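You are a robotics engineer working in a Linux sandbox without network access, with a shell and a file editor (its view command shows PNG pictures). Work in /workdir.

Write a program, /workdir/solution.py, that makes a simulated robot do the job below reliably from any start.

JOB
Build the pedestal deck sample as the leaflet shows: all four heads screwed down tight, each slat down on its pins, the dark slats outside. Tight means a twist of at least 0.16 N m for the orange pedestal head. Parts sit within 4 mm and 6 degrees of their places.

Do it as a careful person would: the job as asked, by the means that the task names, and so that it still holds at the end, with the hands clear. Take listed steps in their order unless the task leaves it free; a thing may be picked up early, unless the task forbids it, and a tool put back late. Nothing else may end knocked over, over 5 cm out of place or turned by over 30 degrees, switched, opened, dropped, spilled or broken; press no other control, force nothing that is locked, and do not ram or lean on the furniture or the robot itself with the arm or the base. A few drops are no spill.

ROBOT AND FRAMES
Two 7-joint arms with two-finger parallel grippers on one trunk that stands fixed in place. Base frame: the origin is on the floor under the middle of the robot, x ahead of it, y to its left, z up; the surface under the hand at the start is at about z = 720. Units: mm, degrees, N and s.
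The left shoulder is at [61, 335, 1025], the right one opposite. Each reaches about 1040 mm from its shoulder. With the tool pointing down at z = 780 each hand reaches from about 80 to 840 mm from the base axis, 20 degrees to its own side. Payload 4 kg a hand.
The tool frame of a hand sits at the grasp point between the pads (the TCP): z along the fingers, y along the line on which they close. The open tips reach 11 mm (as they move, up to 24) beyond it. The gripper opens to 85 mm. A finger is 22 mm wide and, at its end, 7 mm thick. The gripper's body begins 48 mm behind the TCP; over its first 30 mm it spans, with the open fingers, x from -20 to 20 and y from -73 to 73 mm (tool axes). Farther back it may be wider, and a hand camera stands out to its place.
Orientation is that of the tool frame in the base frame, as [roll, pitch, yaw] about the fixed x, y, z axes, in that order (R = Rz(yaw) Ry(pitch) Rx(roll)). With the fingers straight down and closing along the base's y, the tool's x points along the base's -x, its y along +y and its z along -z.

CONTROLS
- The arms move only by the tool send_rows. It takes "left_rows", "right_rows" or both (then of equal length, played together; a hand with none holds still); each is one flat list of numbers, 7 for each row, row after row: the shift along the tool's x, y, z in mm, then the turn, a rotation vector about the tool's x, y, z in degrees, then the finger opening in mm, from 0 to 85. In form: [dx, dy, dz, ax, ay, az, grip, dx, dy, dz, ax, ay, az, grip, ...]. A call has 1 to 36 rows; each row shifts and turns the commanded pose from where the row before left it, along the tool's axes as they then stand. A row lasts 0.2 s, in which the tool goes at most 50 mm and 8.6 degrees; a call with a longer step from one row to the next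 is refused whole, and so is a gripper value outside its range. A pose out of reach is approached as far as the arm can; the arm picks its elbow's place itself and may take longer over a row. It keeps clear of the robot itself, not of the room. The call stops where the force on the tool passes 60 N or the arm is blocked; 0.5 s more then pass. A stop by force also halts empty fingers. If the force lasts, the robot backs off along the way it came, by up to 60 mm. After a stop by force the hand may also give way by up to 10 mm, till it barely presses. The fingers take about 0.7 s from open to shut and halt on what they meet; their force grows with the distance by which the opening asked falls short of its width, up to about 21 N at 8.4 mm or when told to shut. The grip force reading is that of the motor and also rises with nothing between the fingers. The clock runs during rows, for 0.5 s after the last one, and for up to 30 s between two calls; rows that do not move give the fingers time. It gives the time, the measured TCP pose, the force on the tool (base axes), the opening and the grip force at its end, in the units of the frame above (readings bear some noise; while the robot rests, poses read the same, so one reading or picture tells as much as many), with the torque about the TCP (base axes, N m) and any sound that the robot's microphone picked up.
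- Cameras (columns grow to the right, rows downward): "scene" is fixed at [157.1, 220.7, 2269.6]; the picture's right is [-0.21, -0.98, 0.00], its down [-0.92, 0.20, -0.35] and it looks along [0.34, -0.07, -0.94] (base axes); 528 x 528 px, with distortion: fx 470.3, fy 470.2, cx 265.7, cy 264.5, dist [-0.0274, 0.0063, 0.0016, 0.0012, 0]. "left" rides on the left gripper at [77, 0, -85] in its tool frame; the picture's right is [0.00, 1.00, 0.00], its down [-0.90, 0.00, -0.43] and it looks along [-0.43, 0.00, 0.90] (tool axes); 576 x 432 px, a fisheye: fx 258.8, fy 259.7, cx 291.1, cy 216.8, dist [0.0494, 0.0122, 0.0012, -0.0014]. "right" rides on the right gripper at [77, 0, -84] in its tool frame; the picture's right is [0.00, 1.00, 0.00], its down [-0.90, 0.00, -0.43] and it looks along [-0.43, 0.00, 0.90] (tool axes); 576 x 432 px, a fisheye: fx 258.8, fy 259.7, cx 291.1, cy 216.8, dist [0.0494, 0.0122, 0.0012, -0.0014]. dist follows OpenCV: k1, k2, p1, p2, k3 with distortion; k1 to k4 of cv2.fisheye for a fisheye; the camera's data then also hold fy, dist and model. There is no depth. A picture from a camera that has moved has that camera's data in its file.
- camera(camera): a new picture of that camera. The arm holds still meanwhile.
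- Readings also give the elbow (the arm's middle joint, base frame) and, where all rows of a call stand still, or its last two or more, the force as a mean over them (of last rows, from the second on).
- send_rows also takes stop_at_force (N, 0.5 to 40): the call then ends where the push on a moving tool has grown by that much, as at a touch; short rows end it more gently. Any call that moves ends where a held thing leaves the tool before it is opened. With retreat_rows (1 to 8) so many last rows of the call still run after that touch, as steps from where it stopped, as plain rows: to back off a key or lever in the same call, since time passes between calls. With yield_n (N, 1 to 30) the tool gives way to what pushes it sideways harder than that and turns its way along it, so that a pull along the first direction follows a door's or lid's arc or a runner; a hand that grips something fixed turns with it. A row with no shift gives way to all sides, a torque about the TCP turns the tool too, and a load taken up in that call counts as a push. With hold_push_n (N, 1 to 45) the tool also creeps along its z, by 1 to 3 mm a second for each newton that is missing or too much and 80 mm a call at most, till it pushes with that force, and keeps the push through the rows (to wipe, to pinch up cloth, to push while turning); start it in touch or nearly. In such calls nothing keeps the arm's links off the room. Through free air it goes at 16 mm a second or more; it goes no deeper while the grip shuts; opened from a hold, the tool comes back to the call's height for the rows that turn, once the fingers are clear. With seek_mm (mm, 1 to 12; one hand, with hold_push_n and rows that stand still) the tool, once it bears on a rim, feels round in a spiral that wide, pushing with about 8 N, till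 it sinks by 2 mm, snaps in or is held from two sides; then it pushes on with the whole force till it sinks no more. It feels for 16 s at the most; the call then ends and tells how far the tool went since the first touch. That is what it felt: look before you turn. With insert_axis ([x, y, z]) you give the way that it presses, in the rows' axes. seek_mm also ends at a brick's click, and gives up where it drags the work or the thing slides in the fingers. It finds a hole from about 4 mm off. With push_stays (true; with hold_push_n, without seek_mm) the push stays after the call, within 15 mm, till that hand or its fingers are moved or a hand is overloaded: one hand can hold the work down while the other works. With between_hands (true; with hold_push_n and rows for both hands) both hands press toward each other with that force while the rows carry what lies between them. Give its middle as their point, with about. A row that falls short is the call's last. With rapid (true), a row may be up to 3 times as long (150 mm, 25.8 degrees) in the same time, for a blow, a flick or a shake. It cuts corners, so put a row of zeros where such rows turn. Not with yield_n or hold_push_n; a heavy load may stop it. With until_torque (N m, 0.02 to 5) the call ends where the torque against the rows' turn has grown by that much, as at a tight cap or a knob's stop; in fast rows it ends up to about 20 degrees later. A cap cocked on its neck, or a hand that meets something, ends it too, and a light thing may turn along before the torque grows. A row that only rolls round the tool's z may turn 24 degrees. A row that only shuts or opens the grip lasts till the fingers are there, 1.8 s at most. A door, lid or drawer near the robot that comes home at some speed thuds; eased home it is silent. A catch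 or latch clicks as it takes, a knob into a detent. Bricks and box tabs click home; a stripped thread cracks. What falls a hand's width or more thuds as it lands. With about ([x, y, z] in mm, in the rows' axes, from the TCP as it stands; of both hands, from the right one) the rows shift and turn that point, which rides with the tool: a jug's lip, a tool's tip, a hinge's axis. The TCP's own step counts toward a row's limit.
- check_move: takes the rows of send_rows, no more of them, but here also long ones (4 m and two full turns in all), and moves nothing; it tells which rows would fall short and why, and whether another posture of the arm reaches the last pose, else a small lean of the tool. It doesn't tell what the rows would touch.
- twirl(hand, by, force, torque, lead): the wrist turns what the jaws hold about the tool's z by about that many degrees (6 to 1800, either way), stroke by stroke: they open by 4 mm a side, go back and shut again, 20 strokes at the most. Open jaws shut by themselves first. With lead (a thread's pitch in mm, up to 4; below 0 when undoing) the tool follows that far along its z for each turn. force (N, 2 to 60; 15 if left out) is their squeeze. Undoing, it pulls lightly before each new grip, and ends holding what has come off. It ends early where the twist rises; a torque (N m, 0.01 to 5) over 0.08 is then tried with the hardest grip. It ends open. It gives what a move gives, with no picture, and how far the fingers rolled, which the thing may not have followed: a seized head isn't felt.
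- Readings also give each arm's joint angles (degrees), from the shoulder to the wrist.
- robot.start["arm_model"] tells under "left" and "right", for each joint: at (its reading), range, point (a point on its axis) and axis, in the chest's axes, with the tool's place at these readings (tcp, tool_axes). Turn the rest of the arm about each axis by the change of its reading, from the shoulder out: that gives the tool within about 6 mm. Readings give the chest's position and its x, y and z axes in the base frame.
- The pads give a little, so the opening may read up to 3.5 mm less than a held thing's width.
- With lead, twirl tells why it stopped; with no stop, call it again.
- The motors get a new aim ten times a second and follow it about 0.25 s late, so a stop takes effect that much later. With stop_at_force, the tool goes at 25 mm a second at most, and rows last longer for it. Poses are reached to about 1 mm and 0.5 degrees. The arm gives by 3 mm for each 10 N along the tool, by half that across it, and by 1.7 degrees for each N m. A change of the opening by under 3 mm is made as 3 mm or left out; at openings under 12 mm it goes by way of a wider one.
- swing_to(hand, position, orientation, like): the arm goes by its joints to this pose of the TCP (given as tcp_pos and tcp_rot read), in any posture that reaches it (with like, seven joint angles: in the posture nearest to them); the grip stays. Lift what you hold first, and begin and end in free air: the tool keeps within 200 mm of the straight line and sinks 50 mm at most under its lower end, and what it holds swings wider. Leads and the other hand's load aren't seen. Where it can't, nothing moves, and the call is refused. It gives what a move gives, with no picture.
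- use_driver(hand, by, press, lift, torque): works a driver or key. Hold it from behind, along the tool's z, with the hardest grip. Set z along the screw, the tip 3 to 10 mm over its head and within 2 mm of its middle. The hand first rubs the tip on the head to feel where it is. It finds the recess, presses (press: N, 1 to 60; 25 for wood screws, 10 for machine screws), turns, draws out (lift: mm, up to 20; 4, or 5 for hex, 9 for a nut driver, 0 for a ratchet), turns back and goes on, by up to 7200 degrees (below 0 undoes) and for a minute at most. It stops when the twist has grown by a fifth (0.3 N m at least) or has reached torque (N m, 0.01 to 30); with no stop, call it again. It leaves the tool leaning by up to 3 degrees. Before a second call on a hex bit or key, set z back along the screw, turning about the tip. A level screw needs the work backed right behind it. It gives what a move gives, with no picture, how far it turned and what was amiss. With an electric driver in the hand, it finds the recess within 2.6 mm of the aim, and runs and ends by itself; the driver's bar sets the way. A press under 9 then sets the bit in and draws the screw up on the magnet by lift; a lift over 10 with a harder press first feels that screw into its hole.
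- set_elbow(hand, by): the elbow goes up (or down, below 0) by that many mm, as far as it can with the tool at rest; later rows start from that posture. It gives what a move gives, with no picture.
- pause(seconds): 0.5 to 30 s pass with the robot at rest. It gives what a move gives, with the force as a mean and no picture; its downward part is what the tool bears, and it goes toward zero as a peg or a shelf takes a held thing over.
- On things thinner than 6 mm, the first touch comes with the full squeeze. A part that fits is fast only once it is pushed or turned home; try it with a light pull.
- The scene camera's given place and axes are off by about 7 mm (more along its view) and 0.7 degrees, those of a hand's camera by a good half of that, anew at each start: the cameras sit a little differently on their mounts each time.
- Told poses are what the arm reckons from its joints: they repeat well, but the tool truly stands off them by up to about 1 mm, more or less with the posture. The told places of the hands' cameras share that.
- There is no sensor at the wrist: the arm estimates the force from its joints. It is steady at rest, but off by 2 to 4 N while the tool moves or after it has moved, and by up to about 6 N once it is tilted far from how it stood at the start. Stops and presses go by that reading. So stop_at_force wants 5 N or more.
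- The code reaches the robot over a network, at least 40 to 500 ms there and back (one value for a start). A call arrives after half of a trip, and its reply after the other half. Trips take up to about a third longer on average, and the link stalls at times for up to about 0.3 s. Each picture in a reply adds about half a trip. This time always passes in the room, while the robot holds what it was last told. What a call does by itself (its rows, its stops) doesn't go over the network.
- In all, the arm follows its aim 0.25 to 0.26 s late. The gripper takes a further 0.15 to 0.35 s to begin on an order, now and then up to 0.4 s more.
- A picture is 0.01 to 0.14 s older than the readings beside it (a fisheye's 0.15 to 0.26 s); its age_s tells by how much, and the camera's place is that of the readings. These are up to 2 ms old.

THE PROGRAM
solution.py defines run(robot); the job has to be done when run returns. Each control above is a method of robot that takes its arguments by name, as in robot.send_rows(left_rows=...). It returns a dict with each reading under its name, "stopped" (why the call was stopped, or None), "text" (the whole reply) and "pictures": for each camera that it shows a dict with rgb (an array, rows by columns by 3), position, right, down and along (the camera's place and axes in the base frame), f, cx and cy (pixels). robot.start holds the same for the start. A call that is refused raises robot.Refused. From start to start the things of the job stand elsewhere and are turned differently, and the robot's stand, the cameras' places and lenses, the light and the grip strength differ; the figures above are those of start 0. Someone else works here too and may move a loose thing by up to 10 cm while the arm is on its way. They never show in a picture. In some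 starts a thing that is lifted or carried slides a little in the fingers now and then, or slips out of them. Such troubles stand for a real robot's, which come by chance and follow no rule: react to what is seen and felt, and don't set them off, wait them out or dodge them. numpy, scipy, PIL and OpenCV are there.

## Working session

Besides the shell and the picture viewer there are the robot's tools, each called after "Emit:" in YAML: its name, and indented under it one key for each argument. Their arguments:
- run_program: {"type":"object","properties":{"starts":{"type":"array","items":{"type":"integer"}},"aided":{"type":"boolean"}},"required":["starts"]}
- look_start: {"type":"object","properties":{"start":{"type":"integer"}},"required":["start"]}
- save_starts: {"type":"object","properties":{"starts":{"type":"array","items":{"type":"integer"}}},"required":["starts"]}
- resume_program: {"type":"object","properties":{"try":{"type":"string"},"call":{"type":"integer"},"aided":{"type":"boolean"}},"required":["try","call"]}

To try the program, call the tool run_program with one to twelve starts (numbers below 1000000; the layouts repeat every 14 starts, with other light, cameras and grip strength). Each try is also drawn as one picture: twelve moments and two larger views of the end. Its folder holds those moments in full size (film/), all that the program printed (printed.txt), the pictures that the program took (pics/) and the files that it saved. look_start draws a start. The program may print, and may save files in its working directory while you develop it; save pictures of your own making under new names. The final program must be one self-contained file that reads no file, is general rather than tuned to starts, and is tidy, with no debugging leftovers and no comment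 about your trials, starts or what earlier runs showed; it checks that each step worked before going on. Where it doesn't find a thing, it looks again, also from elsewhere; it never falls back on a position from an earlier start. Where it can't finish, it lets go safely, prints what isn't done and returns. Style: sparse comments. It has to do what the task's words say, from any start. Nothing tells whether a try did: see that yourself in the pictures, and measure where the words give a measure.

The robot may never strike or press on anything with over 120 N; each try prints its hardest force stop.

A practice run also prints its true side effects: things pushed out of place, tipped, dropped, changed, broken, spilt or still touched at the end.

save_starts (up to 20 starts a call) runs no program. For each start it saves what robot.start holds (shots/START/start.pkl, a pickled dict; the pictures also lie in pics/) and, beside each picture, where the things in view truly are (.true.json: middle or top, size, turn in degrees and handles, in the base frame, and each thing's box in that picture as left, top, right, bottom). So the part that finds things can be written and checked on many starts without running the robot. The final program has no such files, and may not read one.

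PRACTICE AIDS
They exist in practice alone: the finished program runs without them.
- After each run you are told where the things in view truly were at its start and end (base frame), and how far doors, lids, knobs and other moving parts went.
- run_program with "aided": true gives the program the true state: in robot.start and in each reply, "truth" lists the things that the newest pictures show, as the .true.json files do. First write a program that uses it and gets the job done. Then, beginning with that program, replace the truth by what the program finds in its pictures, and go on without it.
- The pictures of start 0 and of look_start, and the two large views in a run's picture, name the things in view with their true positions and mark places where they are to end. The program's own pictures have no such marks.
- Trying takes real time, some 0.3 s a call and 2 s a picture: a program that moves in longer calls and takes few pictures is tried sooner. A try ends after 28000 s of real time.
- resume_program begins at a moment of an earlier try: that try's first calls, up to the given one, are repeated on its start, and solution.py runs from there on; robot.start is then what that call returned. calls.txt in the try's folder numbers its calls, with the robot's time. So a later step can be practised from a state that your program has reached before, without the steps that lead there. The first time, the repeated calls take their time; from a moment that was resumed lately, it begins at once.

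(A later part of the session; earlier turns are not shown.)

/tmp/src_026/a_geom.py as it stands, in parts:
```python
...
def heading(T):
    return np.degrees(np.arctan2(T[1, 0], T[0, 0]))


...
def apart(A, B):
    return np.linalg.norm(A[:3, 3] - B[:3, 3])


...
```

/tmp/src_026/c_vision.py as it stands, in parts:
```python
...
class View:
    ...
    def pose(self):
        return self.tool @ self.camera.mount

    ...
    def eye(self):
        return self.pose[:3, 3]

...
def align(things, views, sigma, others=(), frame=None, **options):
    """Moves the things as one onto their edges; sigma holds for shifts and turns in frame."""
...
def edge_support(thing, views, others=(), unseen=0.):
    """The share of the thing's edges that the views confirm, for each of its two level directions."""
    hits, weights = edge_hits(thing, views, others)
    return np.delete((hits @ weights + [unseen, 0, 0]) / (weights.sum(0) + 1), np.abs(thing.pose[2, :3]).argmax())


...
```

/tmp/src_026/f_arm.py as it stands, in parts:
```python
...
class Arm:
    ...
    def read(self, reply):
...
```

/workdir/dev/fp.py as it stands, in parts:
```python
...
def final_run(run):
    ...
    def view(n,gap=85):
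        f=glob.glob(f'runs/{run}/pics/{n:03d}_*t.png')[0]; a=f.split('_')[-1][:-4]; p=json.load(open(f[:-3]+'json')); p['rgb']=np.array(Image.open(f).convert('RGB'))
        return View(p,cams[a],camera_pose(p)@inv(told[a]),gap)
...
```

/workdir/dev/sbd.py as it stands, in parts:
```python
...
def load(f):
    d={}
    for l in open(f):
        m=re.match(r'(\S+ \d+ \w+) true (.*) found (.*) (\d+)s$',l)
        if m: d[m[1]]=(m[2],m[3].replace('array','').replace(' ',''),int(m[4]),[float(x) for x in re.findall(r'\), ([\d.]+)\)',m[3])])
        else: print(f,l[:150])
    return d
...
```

Emit:
run_program:
  starts: [112,113,114,115,116,117,118,119,120,121,124,125]

```text
start 112: the program ran to its end; ended at 1265 s after 547 calls; force stops 0; side effects: none; picture: runs/026_start112/film.png
truly, at the start (base frame, mm): black joist pad middle [590.0, -146.0, 735.0], turned -101.0 degrees; black joist pad middle [684.0, -367.0, 735.0], turned 20.0 degrees; black joist pad middle [684.0, -242.0, 735.0], turned 112.0 degrees; black joist pad middle [546.0, -389.0, 735.0], turned 103.0 degrees; aluminum joist middle [673.0, -2.0, 750.0], turned -90.0 degrees; ivory rim board middle [668.0, 688.0, 754.0], turned 0.0 degrees; aluminum joist middle [673.0, -70.0, 750.0], turned -90.0 degrees; ivory rim board middle [668.0, 733.0, 754.0], turned 0.0 degrees; walnut deck slat middle [673.0, 378.0, 741.0], turned 0.0 degrees; sand deck slat middle [673.0, 458.0, 741.0], turned 0.0 degrees; sand deck slat middle [673.0, 618.0, 741.0], turned 0.0 degrees; walnut deck slat middle [673.0, 538.0, 741.0], turned 0.0 degrees; orange pedestal head middle [840.0, -226.0, 753.0], turned -180.0 degrees; orange pedestal head middle [591.0, -238.0, 757.0], turned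 -159.0 degrees; orange pedestal head middle [793.0, -148.0, 757.0], turned 145.0 degrees; orange pedestal head middle [770.0, -363.0, 757.0], turned -47.0 degrees
truly, at the end (base frame, mm): black joist pad middle [741.0, 98.0, 790.0], turned 111.0 degrees; black joist pad middle [637.0, 97.0, 790.0], turned 90.0 degrees; aluminum joist middle [689.0, 268.0, 813.0], turned -90.0 degrees; ivory rim board middle [804.0, 183.0, 818.0], turned -90.0 degrees; aluminum joist middle [690.0, 97.0, 813.0], turned -90.0 degrees; ivory rim board middle [575.0, 182.0, 818.0], turned -90.0 degrees; walnut deck slat middle [768.0, 183.0, 832.0], turned 91.0 degrees; sand deck slat middle [716.0, 183.0, 832.0], turned -90.0 degrees; sand deck slat middle [663.0, 183.0, 832.0], turned -90.0 degrees; walnut deck slat middle [609.0, 182.0, 832.0], turned -90.0 degrees; orange pedestal head middle [637.0, 97.0, 782.0], turned -162.0 degrees; orange pedestal head middle [637.0, 267.0, 782.0], turned 145.0 degrees; orange pedestal head middle [741.0, 97.0, 782.0], turned -46.0 degrees; vice screw bar middle [358.0, -580.0, 926.0], turned to -0.0 degrees (shut 0.0, open 200.0); vice jaw middle [432.0, -580.0, 950.0], slid to -0.0 (shut 0.0, open 80.0)
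truly, parts that move: vice screw bar turns from 0 (shut) to 200 (open) degrees: -0 at the start, -0 to -0 on the way, -0 at the end; vice jaw slides from 0 (shut) to 80 (open) mm: -0 at the start, -0 to -0 on the way, -0 at the end
Trouble: a head is not where it was.
Trouble: a walnut left the fingers.
Trouble: a sand left the fingers.
Trouble: a sand left the fingers.
The deck sample is built.

start 113: the program ran to its end; ended at 1271 s after 534 calls; force stops 0; side effects: none; picture: runs/026_start113/film.png
truly, at the start (base frame, mm): black joist pad middle [728.0, -315.0, 735.0], turned 145.0 degrees; black joist pad middle [770.0, -396.0, 732.0], turned 159.0 degrees; black joist pad middle [831.0, -278.0, 735.0], turned -157.0 degrees; black joist pad middle [590.0, -384.0, 735.0], turned 66.0 degrees; aluminum joist middle [739.0, -18.0, 750.0], turned -92.0 degrees; ivory rim board middle [718.0, 688.0, 754.0], turned 0.0 degrees; aluminum joist middle [723.0, -70.0, 750.0], turned -90.0 degrees; ivory rim board middle [718.0, 733.0, 754.0], turned 0.0 degrees; walnut deck slat middle [676.0, 386.0, 741.0], turned 0.0 degrees; sand deck slat middle [723.0, 458.0, 741.0], turned 0.0 degrees; sand deck slat middle [723.0, 618.0, 741.0], turned 0.0 degrees; walnut deck slat middle [723.0, 538.0, 741.0], turned 0.0 degrees; orange pedestal head middle [549.0, 8.0, 754.0], turned -51.0 degrees; orange pedestal head middle [583.0, -177.0, 757.0], turned 158.0 degrees; orange pedestal head middle [552.0, 100.0, 755.0], turned 175.0 degrees; orange pedestal head middle [678.0, -208.0, 757.0], turned 5.0 degrees
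truly, at the end (base frame, mm): black joist pad middle [683.0, 100.0, 790.0], turned 173.0 degrees; black joist pad middle [787.0, 98.0, 790.0], turned 67.0 degrees; aluminum joist middle [736.0, 99.0, 813.0], turned -90.0 degrees; ivory rim board middle [849.0, 184.0, 818.0], turned -90.0 degrees; aluminum joist middle [736.0, 269.0, 813.0], turned -90.0 degrees; ivory rim board middle [622.0, 186.0, 818.0], turned -90.0 degrees; walnut deck slat middle [657.0, 185.0, 832.0], turned -90.0 degrees; sand deck slat middle [709.0, 184.0, 832.0], turned -90.0 degrees; sand deck slat middle [763.0, 183.0, 832.0], turned -90.0 degrees; walnut deck slat middle [815.0, 184.0, 832.0], turned 90.0 degrees; orange pedestal head middle [787.0, 99.0, 782.0], turned 57.0 degrees; orange pedestal head middle [683.0, 100.0, 782.0], turned 7.0 degrees; vice screw bar middle [408.0, -580.0, 926.0], turned to -0.0 degrees (shut 0.0, open 200.0); vice jaw middle [482.0, -580.0, 950.0], slid to -0.0 (shut 0.0, open 80.0)
truly, parts that move: vice screw bar turns from 0 (shut) to 200 (open) degrees: -0 at the start, -0 to -0 on the way, -0 at the end; vice jaw slides from 0 (shut) to 80 (open) mm: -0 at the start, -0 to -0 on the way, -0 at the end
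Trouble: the fingers did not get round a pad.
The deck sample is built.

start 114: the program ran to its end; ended at 1452 s after 593 calls; force stops 0; side effects: none; picture: runs/026_start114/film.png
truly, at the start (base frame, mm): black joist pad middle [667.0, -177.0, 735.0], turned -139.0 degrees; black joist pad middle [576.0, -379.0, 735.0], turned -5.0 degrees; black joist pad middle [795.0, -166.0, 735.0], turned 42.0 degrees; black joist pad middle [807.0, -260.0, 735.0], turned -48.0 degrees; aluminum joist middle [673.0, -2.0, 750.0], turned -90.0 degrees; ivory rim board middle [668.0, 688.0, 754.0], turned 0.0 degrees; aluminum joist middle [673.0, -70.0, 750.0], turned -90.0 degrees; ivory rim board middle [668.0, 733.0, 754.0], turned 0.0 degrees; walnut deck slat middle [673.0, 378.0, 741.0], turned 0.0 degrees; sand deck slat middle [673.0, 458.0, 741.0], turned 0.0 degrees; sand deck slat middle [673.0, 618.0, 741.0], turned 0.0 degrees; walnut deck slat middle [673.0, 538.0, 741.0], turned 0.0 degrees; orange pedestal head middle [518.0, -162.0, 757.0], turned -8.0 degrees; orange pedestal head middle [526.0, -266.0, 757.0], turned -174.0 degrees; orange pedestal head middle [654.0, -260.0, 757.0], turned 78.0 degrees; orange pedestal head middle [745.0, -381.0, 757.0], turned 22.0 degrees
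truly, at the end (base frame, mm): black joist pad middle [636.0, 97.0, 790.0], turned 52.0 degrees; aluminum joist middle [687.0, 267.0, 813.0], turned -90.0 degrees; ivory rim board middle [802.0, 182.0, 818.0], turned -90.0 degrees; aluminum joist middle [688.0, 97.0, 813.0], turned -90.0 degrees; ivory rim board middle [574.0, 182.0, 818.0], turned -90.0 degrees; walnut deck slat middle [609.0, 182.0, 832.0], turned -90.0 degrees; sand deck slat middle [715.0, 183.0, 832.0], turned -90.0 degrees; sand deck slat middle [662.0, 182.0, 832.0], turned -90.0 degrees; walnut deck slat middle [767.0, 182.0, 832.0], turned 90.0 degrees; orange pedestal head middle [635.0, 267.0, 782.0], turned 79.0 degrees; orange pedestal head middle [635.0, 97.0, 782.0], turned 22.0 degrees; vice screw bar middle [358.0, -580.0, 926.0], turned to -0.0 degrees (shut 0.0, open 200.0); vice jaw middle [432.0, -580.0, 950.0], slid to -0.0 (shut 0.0, open 80.0)
truly, parts that move: vice screw bar turns from 0 (shut) to 200 (open) degrees: -0 at the start, -0 to -0 on the way, -0 at the end; vice jaw slides from 0 (shut) to 80 (open) mm: -0 at the start, -0 to -0 on the way, -0 at the end
Trouble: a head left the fingers.
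Trouble: a pad does not sit right.
Trouble: a joist is not where it was.
Trouble: a rim is not where it was.
Trouble: the left arm was stopped (stopped in row 36 (left hand): the arm was blocked; the commanded pose is now the measured one).
Trouble: a rim left the fingers.
The deck sample is built.

start 115: the program ran to its end; ended at 1137 s after 498 calls; force stops 0; side effects: none; picture: runs/026_start115/film.png
truly, at the start (base frame, mm): black joist pad middle [738.0, -323.0, 735.0], turned -162.0 degrees; black joist pad middle [641.0, -379.0, 735.0], turned 25.0 degrees; black joist pad middle [805.0, -160.0, 735.0], turned 149.0 degrees; black joist pad middle [816.0, -274.0, 735.0], turned -9.0 degrees; aluminum joist middle [637.0, -6.0, 750.0], turned 98.0 degrees; ivory rim board middle [668.0, 688.0, 754.0], turned 0.0 degrees; aluminum joist middle [673.0, -70.0, 750.0], turned -90.0 degrees; ivory rim board middle [668.0, 733.0, 754.0], turned 0.0 degrees; walnut deck slat middle [673.0, 378.0, 741.0], turned 0.0 degrees; sand deck slat middle [673.0, 458.0, 741.0], turned 0.0 degrees; sand deck slat middle [673.0, 618.0, 741.0], turned 0.0 degrees; walnut deck slat middle [673.0, 538.0, 741.0], turned 0.0 degrees; orange pedestal head middle [575.0, -133.0, 757.0], turned -113.0 degrees; orange pedestal head middle [589.0, -235.0, 757.0], turned -127.0 degrees; orange pedestal head middle [550.0, -355.0, 757.0], turned -60.0 degrees; orange pedestal head middle [685.0, -239.0, 757.0], turned 129.0 degrees
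truly, at the end (base frame, mm): black joist pad middle [741.0, 97.0, 790.0], turned -163.0 degrees; black joist pad middle [637.0, 96.0, 790.0], turned -10.0 degrees; aluminum joist middle [689.0, 266.0, 813.0], turned 90.0 degrees; ivory rim board middle [803.0, 182.0, 818.0], turned -90.0 degrees; aluminum joist middle [689.0, 96.0, 813.0], turned -89.0 degrees; ivory rim board middle [575.0, 180.0, 818.0], turned -90.0 degrees; walnut deck slat middle [610.0, 180.0, 832.0], turned -90.0 degrees; sand deck slat middle [715.0, 182.0, 832.0], turned -90.0 degrees; sand deck slat middle [663.0, 181.0, 832.0], turned -90.0 degrees; walnut deck slat middle [768.0, 182.0, 832.0], turned 90.0 degrees; orange pedestal head middle [741.0, 96.0, 782.0], turned -124.0 degrees; orange pedestal head middle [637.0, 96.0, 782.0], turned 130.0 degrees; vice screw bar middle [358.0, -580.0, 926.0], turned to -0.0 degrees (shut 0.0, open 200.0); vice jaw middle [432.0, -580.0, 950.0], slid to -0.0 (shut 0.0, open 80.0)
truly, parts that move: vice screw bar turns from 0 (shut) to 200 (open) degrees: -0 at the start, -0 to -0 on the way, -0 at the end; vice jaw slides from 0 (shut) to 80 (open) mm: -0 at the start, -0 to -0 on the way, -0 at the end
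The deck sample is built.

start 116: the program ran to its end; ended at 1173 s after 536 calls; force stops 0; side effects: none; picture: runs/026_start116/film.png
truly, at the start (base frame, mm): black joist pad middle [561.0, -364.0, 735.0], turned -180.0 degrees; black joist pad middle [546.0, -142.0, 735.0], turned -51.0 degrees; black joist pad middle [689.0, -234.0, 735.0], turned 126.0 degrees; black joist pad middle [827.0, -232.0, 733.0], turned -24.0 degrees; aluminum joist middle [542.0, 144.0, 750.0], turned -178.0 degrees; ivory rim board middle [668.0, 688.0, 754.0], turned 0.0 degrees; aluminum joist middle [703.0, -5.0, 750.0], turned -100.0 degrees; ivory rim board middle [668.0, 733.0, 754.0], turned 0.0 degrees; walnut deck slat middle [673.0, 378.0, 741.0], turned 0.0 degrees; sand deck slat middle [673.0, 458.0, 741.0], turned 0.0 degrees; sand deck slat middle [673.0, 618.0, 741.0], turned 0.0 degrees; walnut deck slat middle [673.0, 538.0, 741.0], turned 0.0 degrees; orange pedestal head middle [669.0, -133.0, 757.0], turned -163.0 degrees; orange pedestal head middle [691.0, -367.0, 757.0], turned 3.0 degrees; orange pedestal head middle [842.0, -153.0, 752.0], turned -80.0 degrees; orange pedestal head middle [768.0, -373.0, 757.0], turned -2.0 degrees
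truly, at the end (base frame, mm): black joist pad middle [637.0, 98.0, 790.0], turned -19.0 degrees; aluminum joist middle [689.0, 98.0, 813.0], turned -90.0 degrees; ivory rim board middle [803.0, 183.0, 818.0], turned -90.0 degrees; aluminum joist middle [689.0, 267.0, 813.0], turned -90.0 degrees; ivory rim board middle [575.0, 183.0, 818.0], turned -90.0 degrees; walnut deck slat middle [769.0, 182.0, 832.0], turned 90.0 degrees; sand deck slat middle [715.0, 183.0, 832.0], turned -91.0 degrees; sand deck slat middle [662.0, 183.0, 832.0], turned -90.0 degrees; walnut deck slat middle [609.0, 183.0, 832.0], turned -90.0 degrees; orange pedestal head middle [636.0, 97.0, 782.0], turned -79.0 degrees; vice screw bar middle [358.0, -580.0, 926.0], turned to -0.0 degrees (shut 0.0, open 200.0); vice jaw middle [432.0, -580.0, 950.0], slid to -0.0 (shut 0.0, open 80.0)
truly, parts that move: vice screw bar turns from 0 (shut) to 200 (open) degrees: -0 at the start, -0 to -0 on the way, -0 at the end; vice jaw slides from 0 (shut) to 80 (open) mm: -0 at the start, -0 to -0 on the way, -0 at the end
Trouble: a sand left the fingers.
Trouble: a walnut left the fingers.
The deck sample is built.

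start 117: the program ran to its end; ended at 1364 s after 508 calls; force stops 0; side effects: none; picture: runs/026_start117/film.png
truly, at the start (base frame, mm): black joist pad middle [529.0, -293.0, 735.0], turned 171.0 degrees; black joist pad middle [646.0, -370.0, 735.0], turned -177.0 degrees; black joist pad middle [551.0, -185.0, 735.0], turned -158.0 degrees; black joist pad middle [736.0, -247.0, 735.0], turned -91.0 degrees; aluminum joist middle [724.0, -2.0, 750.0], turned 89.0 degrees; ivory rim board middle [668.0, 688.0, 754.0], turned 0.0 degrees; aluminum joist middle [673.0, -70.0, 750.0], turned -90.0 degrees; ivory rim board middle [668.0, 733.0, 754.0], turned 0.0 degrees; walnut deck slat middle [622.0, 373.0, 741.0], turned -172.0 degrees; sand deck slat middle [673.0, 458.0, 741.0], turned 0.0 degrees; sand deck slat middle [673.0, 618.0, 741.0], turned 0.0 degrees; walnut deck slat middle [673.0, 538.0, 741.0], turned 0.0 degrees; orange pedestal head middle [841.0, -250.0, 753.0], turned 13.0 degrees; orange pedestal head middle [692.0, -151.0, 757.0], turned -162.0 degrees; orange pedestal head middle [747.0, -366.0, 757.0], turned 109.0 degrees; orange pedestal head middle [668.0, -242.0, 757.0], turned 180.0 degrees
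truly, at the end (base frame, mm): black joist pad middle [629.0, 98.0, 790.0], turned -178.0 degrees; black joist pad middle [636.0, 268.0, 790.0], turned -93.0 degrees; aluminum joist middle [682.0, 97.0, 813.0], turned 88.0 degrees; ivory rim board middle [799.0, 179.0, 818.0], turned -92.0 degrees; aluminum joist middle [688.0, 267.0, 813.0], turned -92.0 degrees; ivory rim board middle [572.0, 187.0, 818.0], turned -92.0 degrees; walnut deck slat middle [764.0, 179.0, 832.0], turned -92.0 degrees; sand deck slat middle [713.0, 181.0, 832.0], turned -92.0 degrees; sand deck slat middle [659.0, 182.0, 832.0], turned -92.0 degrees; walnut deck slat middle [606.0, 184.0, 832.0], turned -92.0 degrees; orange pedestal head middle [629.0, 99.0, 782.0], turned 20.0 degrees; orange pedestal head middle [635.0, 269.0, 782.0], turned 109.0 degrees; orange pedestal head middle [733.0, 95.0, 782.0], turned 179.0 degrees; vice screw bar middle [358.0, -580.0, 926.0], turned to -0.0 degrees (shut 0.0, open 200.0); vice jaw middle [432.0, -580.0, 950.0], slid to -0.0 (shut 0.0, open 80.0)
truly, parts that move: vice screw bar turns from 0 (shut) to 200 (open) degrees: -0 at the start, -0 to -0 on the way, -0 at the end; vice jaw slides from 0 (shut) to 80 (open) mm: -0 at the start, -0 to -0 on the way, -0 at the end
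Trouble: a head is not where it was.
The deck sample is built.

start 118: the program ran to its end; ended at 1328 s after 488 calls; force stops 0; side effects: none; picture: runs/026_start118/film.png
truly, at the start (base frame, mm): black joist pad middle [577.0, -365.0, 735.0], turned -99.0 degrees; black joist pad middle [686.0, -396.0, 732.0], turned 16.0 degrees; black joist pad middle [825.0, -153.0, 734.0], turned 117.0 degrees; black joist pad middle [675.0, -226.0, 735.0], turned 180.0 degrees; aluminum joist middle [673.0, -2.0, 750.0], turned -90.0 degrees; ivory rim board middle [668.0, 688.0, 754.0], turned 0.0 degrees; aluminum joist middle [673.0, -70.0, 750.0], turned -90.0 degrees; ivory rim board middle [668.0, 733.0, 754.0], turned 0.0 degrees; walnut deck slat middle [673.0, 378.0, 741.0], turned 0.0 degrees; sand deck slat middle [673.0, 458.0, 741.0], turned 0.0 degrees; sand deck slat middle [673.0, 618.0, 741.0], turned 0.0 degrees; walnut deck slat middle [673.0, 538.0, 741.0], turned 0.0 degrees; orange pedestal head middle [516.0, -142.0, 757.0], turned -50.0 degrees; orange pedestal head middle [771.0, -350.0, 757.0], turned -48.0 degrees; orange pedestal head middle [559.0, -233.0, 757.0], turned 142.0 degrees; orange pedestal head middle [679.0, -152.0, 757.0], turned -106.0 degrees
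truly, at the end (base frame, mm): black joist pad middle [740.0, 99.0, 790.0], turned -101.0 degrees; black joist pad middle [636.0, 268.0, 790.0], turned 16.0 degrees; black joist pad middle [636.0, 98.0, 790.0], turned 134.0 degrees; aluminum joist middle [688.0, 268.0, 813.0], turned -90.0 degrees; ivory rim board middle [803.0, 183.0, 818.0], turned -90.0 degrees; aluminum joist middle [689.0, 98.0, 813.0], turned -90.0 degrees; ivory rim board middle [574.0, 183.0, 818.0], turned -90.0 degrees; walnut deck slat middle [768.0, 184.0, 832.0], turned 90.0 degrees; sand deck slat middle [716.0, 184.0, 832.0], turned -90.0 degrees; sand deck slat middle [662.0, 183.0, 832.0], turned -90.0 degrees; walnut deck slat middle [609.0, 183.0, 832.0], turned -90.0 degrees; orange pedestal head middle [636.0, 98.0, 782.0], turned -47.0 degrees; orange pedestal head middle [740.0, 98.0, 782.0], turned 144.0 degrees; orange pedestal head middle [635.0, 268.0, 782.0], turned -104.0 degrees; vice screw bar middle [358.0, -580.0, 926.0], turned to -0.0 degrees (shut 0.0, open 200.0); vice jaw middle [432.0, -580.0, 950.0], slid to -0.0 (shut 0.0, open 80.0)
truly, parts that move: vice screw bar turns from 0 (shut) to 200 (open) degrees: -0 at the start, -0 to -0 on the way, -0 at the end; vice jaw slides from 0 (shut) to 80 (open) mm: -0 at the start, -0 to -0 on the way, -0 at the end
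The deck sample is built.

start 119: the program ran to its end; ended at 1164 s after 525 calls; force stops 0; side effects: none; picture: runs/026_start119/film.png
truly, at the start (base frame, mm): black joist pad middle [558.0, -306.0, 735.0], turned 177.0 degrees; black joist pad middle [572.0, -378.0, 735.0], turned -145.0 degrees; black joist pad middle [774.0, -169.0, 735.0], turned -47.0 degrees; black joist pad middle [661.0, -350.0, 735.0], turned -39.0 degrees; aluminum joist middle [673.0, -2.0, 750.0], turned -90.0 degrees; ivory rim board middle [668.0, 688.0, 754.0], turned 0.0 degrees; aluminum joist middle [673.0, -70.0, 750.0], turned -90.0 degrees; ivory rim board middle [668.0, 733.0, 754.0], turned 0.0 degrees; walnut deck slat middle [673.0, 378.0, 741.0], turned 0.0 degrees; sand deck slat middle [673.0, 458.0, 741.0], turned 0.0 degrees; sand deck slat middle [673.0, 618.0, 741.0], turned 0.0 degrees; walnut deck slat middle [673.0, 538.0, 741.0], turned 0.0 degrees; orange pedestal head middle [744.0, -354.0, 757.0], turned -152.0 degrees; orange pedestal head middle [580.0, -142.0, 757.0], turned -60.0 degrees; orange pedestal head middle [668.0, -152.0, 757.0], turned 180.0 degrees; orange pedestal head middle [776.0, -244.0, 757.0], turned 86.0 degrees
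truly, at the end (base frame, mm): black joist pad middle [637.0, 97.0, 790.0], turned -45.0 degrees; aluminum joist middle [688.0, 268.0, 813.0], turned -90.0 degrees; ivory rim board middle [802.0, 184.0, 818.0], turned -89.0 degrees; aluminum joist middle [689.0, 98.0, 813.0], turned -89.0 degrees; ivory rim board middle [575.0, 183.0, 818.0], turned -90.0 degrees; walnut deck slat middle [609.0, 183.0, 832.0], turned -89.0 degrees; sand deck slat middle [716.0, 183.0, 832.0], turned -90.0 degrees; sand deck slat middle [662.0, 183.0, 832.0], turned -89.0 degrees; walnut deck slat middle [768.0, 184.0, 832.0], turned 90.0 degrees; orange pedestal head middle [636.0, 268.0, 782.0], turned -152.0 degrees; orange pedestal head middle [637.0, 98.0, 782.0], turned 87.0 degrees; vice screw bar middle [358.0, -580.0, 926.0], turned to -0.0 degrees (shut 0.0, open 200.0); vice jaw middle [432.0, -580.0, 950.0], slid to -0.0 (shut 0.0, open 80.0)
truly, parts that move: vice screw bar turns from 0 (shut) to 200 (open) degrees: -0 at the start, -0 to -0 on the way, -0 at the end; vice jaw slides from 0 (shut) to 80 (open) mm: -0 at the start, -0 to -0 on the way, -0 at the end
Trouble: a head is not where it was.
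The deck sample is built.

start 120: the program ran to its end; ended at 1250 s after 513 calls; force stops 0; side effects: none; picture: runs/026_start120/film.png
truly, at the start (base frame, mm): black joist pad middle [793.0, -223.0, 735.0], turned -152.0 degrees; black joist pad middle [673.0, -376.0, 735.0], turned -34.0 degrees; black joist pad middle [763.0, -152.0, 735.0], turned -90.0 degrees; black joist pad middle [815.0, -319.0, 735.0], turned 177.0 degrees; aluminum joist middle [673.0, -2.0, 750.0], turned -90.0 degrees; ivory rim board middle [668.0, 688.0, 754.0], turned 0.0 degrees; aluminum joist middle [673.0, -70.0, 750.0], turned -90.0 degrees; ivory rim board middle [668.0, 733.0, 754.0], turned 0.0 degrees; walnut deck slat middle [673.0, 378.0, 741.0], turned 0.0 degrees; sand deck slat middle [673.0, 458.0, 741.0], turned 0.0 degrees; sand deck slat middle [673.0, 618.0, 741.0], turned 0.0 degrees; walnut deck slat middle [673.0, 538.0, 741.0], turned 0.0 degrees; orange pedestal head middle [536.0, -140.0, 757.0], turned -84.0 degrees; orange pedestal head middle [667.0, -214.0, 757.0], turned -171.0 degrees; orange pedestal head middle [662.0, -132.0, 757.0], turned 102.0 degrees; orange pedestal head middle [520.0, -343.0, 757.0], turned -176.0 degrees
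truly, at the end (base frame, mm): black joist pad middle [740.0, 97.0, 790.0], turned -90.0 degrees; black joist pad middle [636.0, 98.0, 790.0], turned 178.0 degrees; aluminum joist middle [690.0, 267.0, 813.0], turned -90.0 degrees; ivory rim board middle [803.0, 182.0, 818.0], turned -90.0 degrees; aluminum joist middle [689.0, 98.0, 813.0], turned -90.0 degrees; ivory rim board middle [575.0, 183.0, 818.0], turned -90.0 degrees; walnut deck slat middle [769.0, 183.0, 832.0], turned 90.0 degrees; sand deck slat middle [715.0, 183.0, 832.0], turned -90.0 degrees; sand deck slat middle [662.0, 183.0, 832.0], turned -90.0 degrees; walnut deck slat middle [610.0, 183.0, 832.0], turned -90.0 degrees; orange pedestal head middle [637.0, 268.0, 782.0], turned -170.0 degrees; orange pedestal head middle [740.0, 97.0, 782.0], turned 103.0 degrees; orange pedestal head middle [636.0, 98.0, 782.0], turned -174.0 degrees; vice screw bar middle [358.0, -580.0, 926.0], turned to -0.0 degrees (shut 0.0, open 200.0); vice jaw middle [432.0, -580.0, 950.0], slid to -0.0 (shut 0.0, open 80.0)
truly, parts that move: vice screw bar turns from 0 (shut) to 200 (open) degrees: -0 at the start, -0 to -0 on the way, -0 at the end; vice jaw slides from 0 (shut) to 80 (open) mm: -0 at the start, -0 to -0 on the way, -0 at the end
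The deck sample is built.

start 121: the program ran to its end; ended at 1164 s after 500 calls; force stops 0; side effects: none; picture: runs/026_start121/film.png
truly, at the start (base frame, mm): black joist pad middle [520.0, -321.0, 735.0], turned 143.0 degrees; black joist pad middle [645.0, -391.0, 734.0], turned -168.0 degrees; black joist pad middle [804.0, -159.0, 735.0], turned 82.0 degrees; black joist pad middle [652.0, -321.0, 735.0], turned -175.0 degrees; aluminum joist middle [817.0, 9.0, 750.0], turned -91.0 degrees; ivory rim board middle [668.0, 688.0, 754.0], turned 0.0 degrees; aluminum joist middle [673.0, -70.0, 750.0], turned -90.0 degrees; ivory rim board middle [668.0, 733.0, 754.0], turned 0.0 degrees; walnut deck slat middle [673.0, 378.0, 741.0], turned 0.0 degrees; sand deck slat middle [673.0, 458.0, 741.0], turned 0.0 degrees; sand deck slat middle [673.0, 618.0, 741.0], turned 0.0 degrees; walnut deck slat middle [673.0, 538.0, 741.0], turned 0.0 degrees; orange pedestal head middle [583.0, -142.0, 757.0], turned 41.0 degrees; orange pedestal head middle [573.0, -242.0, 757.0], turned 180.0 degrees; orange pedestal head middle [767.0, -329.0, 757.0], turned 10.0 degrees; orange pedestal head middle [713.0, -186.0, 757.0], turned -115.0 degrees
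truly, at the end (base frame, mm): black joist pad middle [636.0, 98.0, 790.0], turned 180.0 degrees; black joist pad middle [739.0, 98.0, 790.0], turned -175.0 degrees; aluminum joist middle [689.0, 98.0, 813.0], turned -90.0 degrees; ivory rim board middle [803.0, 183.0, 818.0], turned -90.0 degrees; aluminum joist middle [689.0, 268.0, 813.0], turned -90.0 degrees; ivory rim board middle [575.0, 184.0, 818.0], turned -90.0 degrees; walnut deck slat middle [610.0, 183.0, 832.0], turned -90.0 degrees; sand deck slat middle [715.0, 183.0, 832.0], turned -90.0 degrees; sand deck slat middle [662.0, 183.0, 832.0], turned -90.0 degrees; walnut deck slat middle [768.0, 182.0, 832.0], turned 90.0 degrees; orange pedestal head middle [740.0, 98.0, 782.0], turned -178.0 degrees; orange pedestal head middle [636.0, 98.0, 782.0], turned 12.0 degrees; vice screw bar middle [358.0, -580.0, 926.0], turned to -0.0 degrees (shut 0.0, open 200.0); vice jaw middle [432.0, -580.0, 950.0], slid to -0.0 (shut 0.0, open 80.0)
truly, parts that move: vice screw bar turns from 0 (shut) to 200 (open) degrees: -0 at the start, -0 to -0 on the way, -0 at the end; vice jaw slides from 0 (shut) to 80 (open) mm: -0 at the start, -0 to -0 on the way, -0 at the end
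The deck sample is built.

start 124: the program ran to its end; ended at 1184 s after 477 calls; force stops 0; side effects: none; picture: runs/026_start124/film.png
truly, at the start (base frame, mm): black joist pad middle [554.0, -331.0, 735.0], turned -19.0 degrees; black joist pad middle [699.0, -373.0, 735.0], turned -75.0 degrees; black joist pad middle [789.0, -336.0, 735.0], turned 128.0 degrees; black joist pad middle [830.0, -186.0, 732.0], turned -165.0 degrees; aluminum joist middle [833.0, -12.0, 749.0], turned -92.0 degrees; ivory rim board middle [668.0, 688.0, 754.0], turned 0.0 degrees; aluminum joist middle [673.0, -70.0, 750.0], turned -90.0 degrees; ivory rim board middle [668.0, 733.0, 754.0], turned 0.0 degrees; walnut deck slat middle [673.0, 378.0, 741.0], turned 0.0 degrees; sand deck slat middle [673.0, 458.0, 741.0], turned 0.0 degrees; sand deck slat middle [673.0, 618.0, 741.0], turned 0.0 degrees; walnut deck slat middle [673.0, 538.0, 741.0], turned 0.0 degrees; orange pedestal head middle [573.0, -152.0, 757.0], turned 180.0 degrees; orange pedestal head middle [556.0, -242.0, 757.0], turned 24.0 degrees; orange pedestal head middle [716.0, -140.0, 757.0], turned -179.0 degrees; orange pedestal head middle [668.0, -242.0, 757.0], turned 180.0 degrees
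truly, at the end (base frame, mm): black joist pad middle [636.0, 97.0, 790.0], turned -166.0 degrees; aluminum joist middle [689.0, 97.0, 813.0], turned -89.0 degrees; ivory rim board middle [802.0, 184.0, 818.0], turned -89.0 degrees; aluminum joist middle [687.0, 268.0, 813.0], turned -89.0 degrees; ivory rim board middle [574.0, 182.0, 818.0], turned -90.0 degrees; walnut deck slat middle [608.0, 181.0, 832.0], turned -89.0 degrees; sand deck slat middle [715.0, 183.0, 832.0], turned -90.0 degrees; sand deck slat middle [662.0, 183.0, 832.0], turned -89.0 degrees; walnut deck slat middle [768.0, 183.0, 832.0], turned 91.0 degrees; orange pedestal head middle [635.0, 267.0, 782.0], turned -178.0 degrees; vice screw bar middle [358.0, -580.0, 926.0], turned to -0.0 degrees (shut 0.0, open 200.0); vice jaw middle [433.0, -580.0, 950.0], slid to -0.0 (shut 0.0, open 80.0)
truly, parts that move: vice screw bar turns from 0 (shut) to 200 (open) degrees: -0 at the start, -0 to -0 on the way, -0 at the end; vice jaw slides from 0 (shut) to 80 (open) mm: -0 at the start, -0 to -0 on the way, -0 at the end
Trouble: a joist left the fingers.
The deck sample is built.

start 125: the program ran to its end; ended at 1298 s after 475 calls; force stops 0; side effects: none; picture: runs/026_start125/film.png
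truly, at the start (base frame, mm): black joist pad middle [548.0, -318.0, 735.0], turned 41.0 degrees; black joist pad middle [756.0, -391.0, 734.0], turned -111.0 degrees; black joist pad middle [829.0, -270.0, 733.0], turned 16.0 degrees; black joist pad middle [518.0, -155.0, 735.0], turned -89.0 degrees; aluminum joist middle [720.0, 2.0, 750.0], turned 92.0 degrees; ivory rim board middle [668.0, 688.0, 754.0], turned 0.0 degrees; aluminum joist middle [683.0, -66.0, 750.0], turned 89.0 degrees; ivory rim board middle [668.0, 733.0, 754.0], turned 0.0 degrees; walnut deck slat middle [526.0, 262.0, 741.0], turned 86.0 degrees; sand deck slat middle [673.0, 458.0, 741.0], turned 0.0 degrees; sand deck slat middle [673.0, 618.0, 741.0], turned 0.0 degrees; walnut deck slat middle [673.0, 538.0, 741.0], turned 0.0 degrees; orange pedestal head middle [525.0, 61.0, 757.0], turned -67.0 degrees; orange pedestal head middle [527.0, -227.0, 757.0], turned 108.0 degrees; orange pedestal head middle [700.0, -229.0, 757.0], turned -34.0 degrees; orange pedestal head middle [553.0, -407.0, 752.0], turned -66.0 degrees
truly, at the end (base frame, mm): black joist pad middle [737.0, 97.0, 790.0], turned 42.0 degrees; black joist pad middle [633.0, 98.0, 790.0], turned 14.0 degrees; aluminum joist middle [688.0, 268.0, 813.0], turned 89.0 degrees; ivory rim board middle [801.0, 182.0, 818.0], turned -91.0 degrees; aluminum joist middle [685.0, 98.0, 813.0], turned 89.0 degrees; ivory rim board middle [573.0, 185.0, 818.0], turned -91.0 degrees; walnut deck slat middle [607.0, 184.0, 832.0], turned 90.0 degrees; sand deck slat middle [713.0, 183.0, 832.0], turned -91.0 degrees; sand deck slat middle [659.0, 183.0, 832.0], turned -91.0 degrees; walnut deck slat middle [766.0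, 181.0, 832.0], turned 89.0 degrees; orange pedestal head middle [737.0, 97.0, 782.0], turned 108.0 degrees; orange pedestal head middle [636.0, 269.0, 782.0], turned -34.0 degrees; orange pedestal head middle [633.0, 99.0, 782.0], turned -69.0 degrees; vice screw bar middle [358.0, -580.0, 926.0], turned to -0.0 degrees (shut 0.0, open 200.0); vice jaw middle [432.0, -580.0, 950.0], slid to -0.0 (shut 0.0, open 80.0)
truly, parts that move: vice screw bar turns from 0 (shut) to 200 (open) degrees: -0 at the start, -0 to -0 on the way, -0 at the end; vice jaw slides from 0 (shut) to 80 (open) mm: -0 at the start, -0 to -0 on the way, -0 at the end
The deck sample is built.
```

View /workdir/runs/026_start117/film.png

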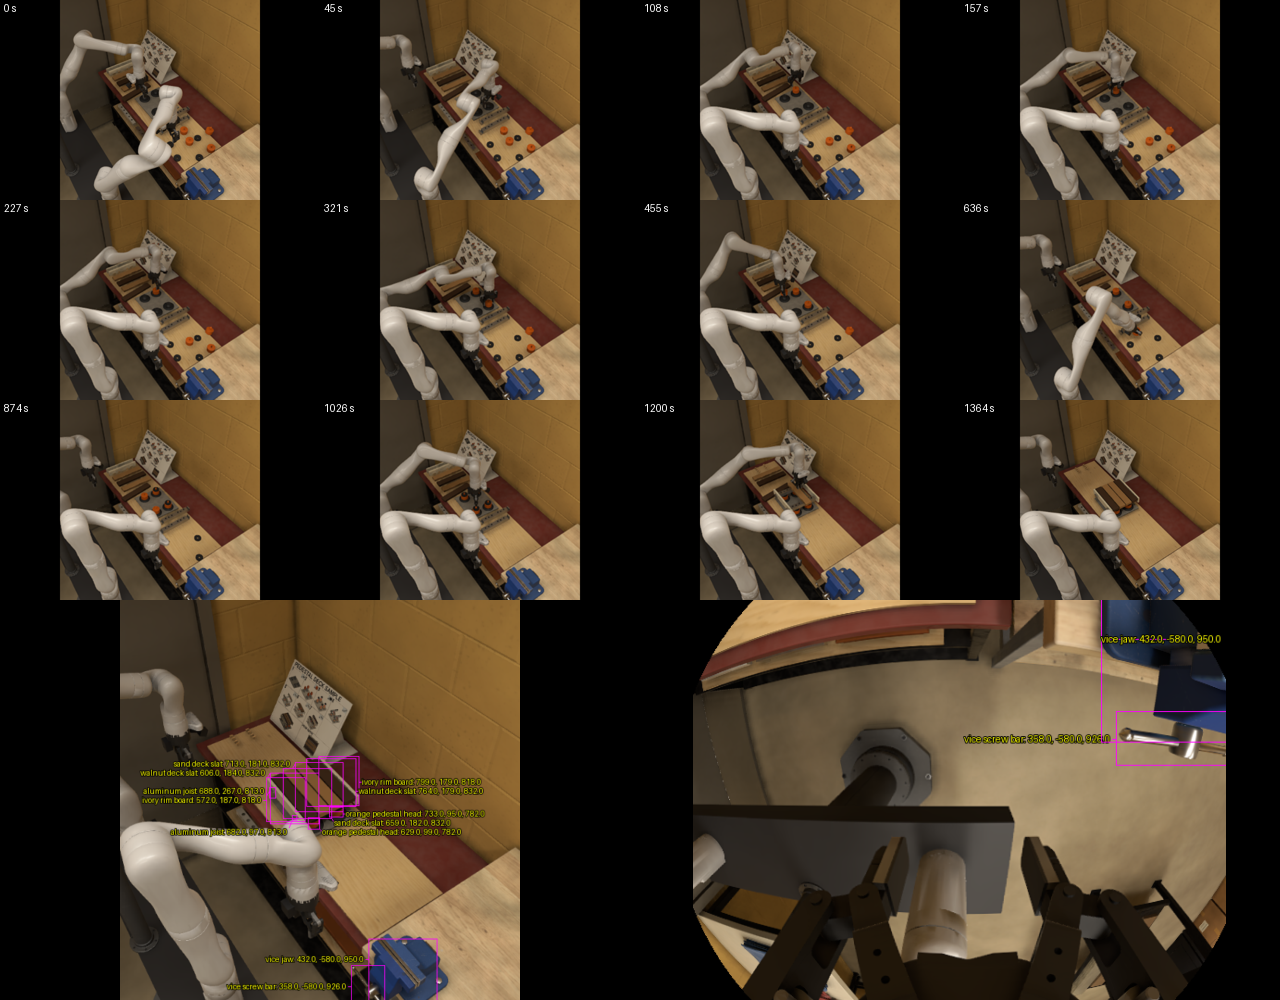

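```bash
cd /workdir; cat dev/fp.py; grep -n -i "blocked" runs/026_start114/calls.txt | cut -c1-200; head -3 runs/026_start114/calls.txt | cut -c1-200; ls runs/026_start117 runs/026_start117/film; ls runs/026_start117/pics | head -8
```

```text
# views of a final-build run from its pics/ (needs save_starts for that start)
exec(open('dev/h.py').read())
from PIL import Image
def final_run(run):
    st=pickle.load(open('shots/%s/start.pkl'%run.split('start')[1],'rb')); cams={a:Camera(st['pictures'][a],P(st,a)) for a in ('left','right')}; told={a:c.mount for a,c in cams.items()}
    def view(n,gap=85):
        f=glob.glob(f'runs/{run}/pics/{n:03d}_*t.png')[0]; a=f.split('_')[-1][:-4]; p=json.load(open(f[:-3]+'json')); p['rgb']=np.array(Image.open(f).convert('RGB'))
        return View(p,cams[a],camera_pose(p)@inv(told[a]),gap)
    ns=[n for n in sorted(int(f.split('/')[-1][:3]) for f in glob.glob(f'runs/{run}/pics/*t.png')) if n]
    V=[view(n) for n in ns[:12]]; left,right=V[:6],V[6:]; paver=find_paver(left[:1],731)
    calibrate(left[:4],[paver],[(9,9,9,.01,.01,2)]); calibrate(right,[copy.copy(paver)],[(.1,.1,.1,.01,.01,.02)]); learn_plywood(paver,left); learn_plywood(paver,right)
    job=Job.__new__(Job); job.paver=paver; job.board=find_board(V,paver); job.loose=[]; job.placed={}; job.strays=[]
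    for k in COUNTS: job.take_stock(V,k)
    return job,view
1 2.3 s send_rows
2 2.5 s camera
3 5.9 s send_rows
runs/026_start117:
calls.txt
film
film.png
pics
printed.txt
solution.py

runs/026_start117/film:
00_0s.png
01_45s.png
02_108s.png
03_157s.png
04_227s.png
05_321s.png
06_455s.png
07_636s.png
08_874s.png
09_1026s.png
10_1200s.png
11_1364s.png
000_left.json
000_left.png
000_right.json
000_right.png
000_scene.json
000_scene.png
002_left.json
002_left.png
```

Emit:
save_starts:
  starts: [113,114,117,125]

```text
shots/113: start.pkl, pics/000_scene.true.json, pics/000_right.true.json, pics/000_left.true.json
shots/114: start.pkl, pics/000_scene.true.json, pics/000_right.true.json, pics/000_left.true.json
shots/117: start.pkl, pics/000_scene.true.json, pics/000_right.true.json, pics/000_left.true.json
shots/125: start.pkl, pics/000_scene.true.json, pics/000_right.true.json, pics/000_left.true.json
```

```bash
cd /workdir; export OMP_NUM_THREADS=1 OPENBLAS_NUM_THREADS=1; cat > /tmp/tp.py <<'E'
exec(open('dev/fp.py').read())
for s in sys.argv[1:]:
    run='026_start'+s; job,view=final_run(run); p=job.paver; last=p.pose
    T={int(l.split()[0]):float(l.split()[1]) for l in open(f'runs/{run}/calls.txt')}
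    print(run,p.pose[:2,3].round(1),round(heading(p.pose),1))
    prev=None
    for n in sorted(int(f.split('/')[-1][:3]) for f in glob.glob(f'runs/{run}/pics/*_left.png')):
        if n<27 or T[n]>1050: continue
        v=view(n,70)
        if np.linalg.norm(v.eye[:2]-p.pose[:2,3])>220: continue
        q=copy.copy(p); align([q],[v],(4,4,.2,.01,.01,1.5)); m=edge_support(q,[v]).min()
        if m>.3:
            if apart(q.pose,last)>1.3 or abs(heading(q.pose)-heading(last))>.5: print('  after',prev,'at',n,T[n],v.eye.round(),q.pose[:2,3].round(1),round(heading(q.pose),1),'%.2f'%m); last=q.pose
            p=q; prev=(n,T[n])
E
python3 /tmp/tp.py 117 113 125
```

```text
026_start117 [688.4 181.3] 0.1
  after (111, 382.9) at 154 491.6 [793.  35. 918.] [683.4 180.3] -1.8 0.78
  after (179, 590.4) at 184 601.2 [694. 232. 938.] [684.3 181.2] -1.7 0.75
  after (295, 907.6) at 303 928.8 [807. 223. 929.] [683.8 180. ] -1.8 0.59Traceback (most recent call last):
  File "/tmp/tp.py", line 8, in <module>
    if n<27 or T[n]>1050: continue
               ~^^^
KeyError: 511
```

```bash
cd /workdir; export OMP_NUM_THREADS=1 OPENBLAS_NUM_THREADS=1; python3 - <<'E'
import json
for c in ('scene','left'):
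    d=json.load(open(f'shots/117/pics/000_{c}.true.json'))
    print({k:(v if k!='things' else sorted({t['name'] for t in v})) for k,v in d.items()})
    print([t for t in d['things'] if t['name'].startswith('pedes')], d['things'][0])
E
sed -i 's/T\[n\]>1050/T.get(n,2000)>1050/' /tmp/tp.py; python3 /tmp/tp.py 113 125; grep -n "STEP" runs/025_start73/dbg.txt | head -5
```

```text
{'time_s': 0.0, 'things': ['aluminum joist', 'black joist pad', 'ivory rim board', 'orange pedestal head', 'sand deck slat', 'walnut deck slat']}
[] {'name': 'black joist pad', 'centre': [529.0, -293.0, 735.0], 'size': [48.0, 48.0, 8.0], 'yaw': 171.0, 'tilt': 0, 'foot_top_z': [731.0, 739.0], 'box': [299, 408, 320, 426]}
{'time_s': 0.0, 'things': ['aluminum joist', 'black joist pad', 'ivory rim board', 'orange pedestal head', 'sand deck slat', 'walnut deck slat']}
[] {'name': 'black joist pad', 'centre': [529.0, -293.0, 735.0], 'size': [48.0, 48.0, 8.0], 'yaw': 171.0, 'tilt': 0, 'foot_top_z': [731.0, 739.0], 'box': [37, 162, 62, 192]}
026_start113 [738.1 183.2] -0.1
  after (50, 117.5) at 116 298.1 [854. 296. 931.] [737.3 184.2] -0.3 0.75
  after (126, 330.4) at 132 349.6 [831.  66. 952.] [738.5 183.7] -0.1 0.71
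  after (132, 349.6) at 189 523.9 [832. 117. 943.] [735.8 185.7] -0.6 0.68
026_start125 [687.9 182.7] -0.2
  after (112, 357.8) at 156 466.4 [815. 100. 919.] [685.7 183.5] -1.0 0.76
43:#26 t56 STEP ('head', 52.0, 85.0)
98:#72 t220 STEP ('head', 52.0, -85.0)
158:#123 t383 STEP ('head', -52.0, 85.0)
216:#172 t547 STEP ('head', -52.0, -85.0)
271:#219 t710 STEP ('pad', 52.0, 85.0)
```

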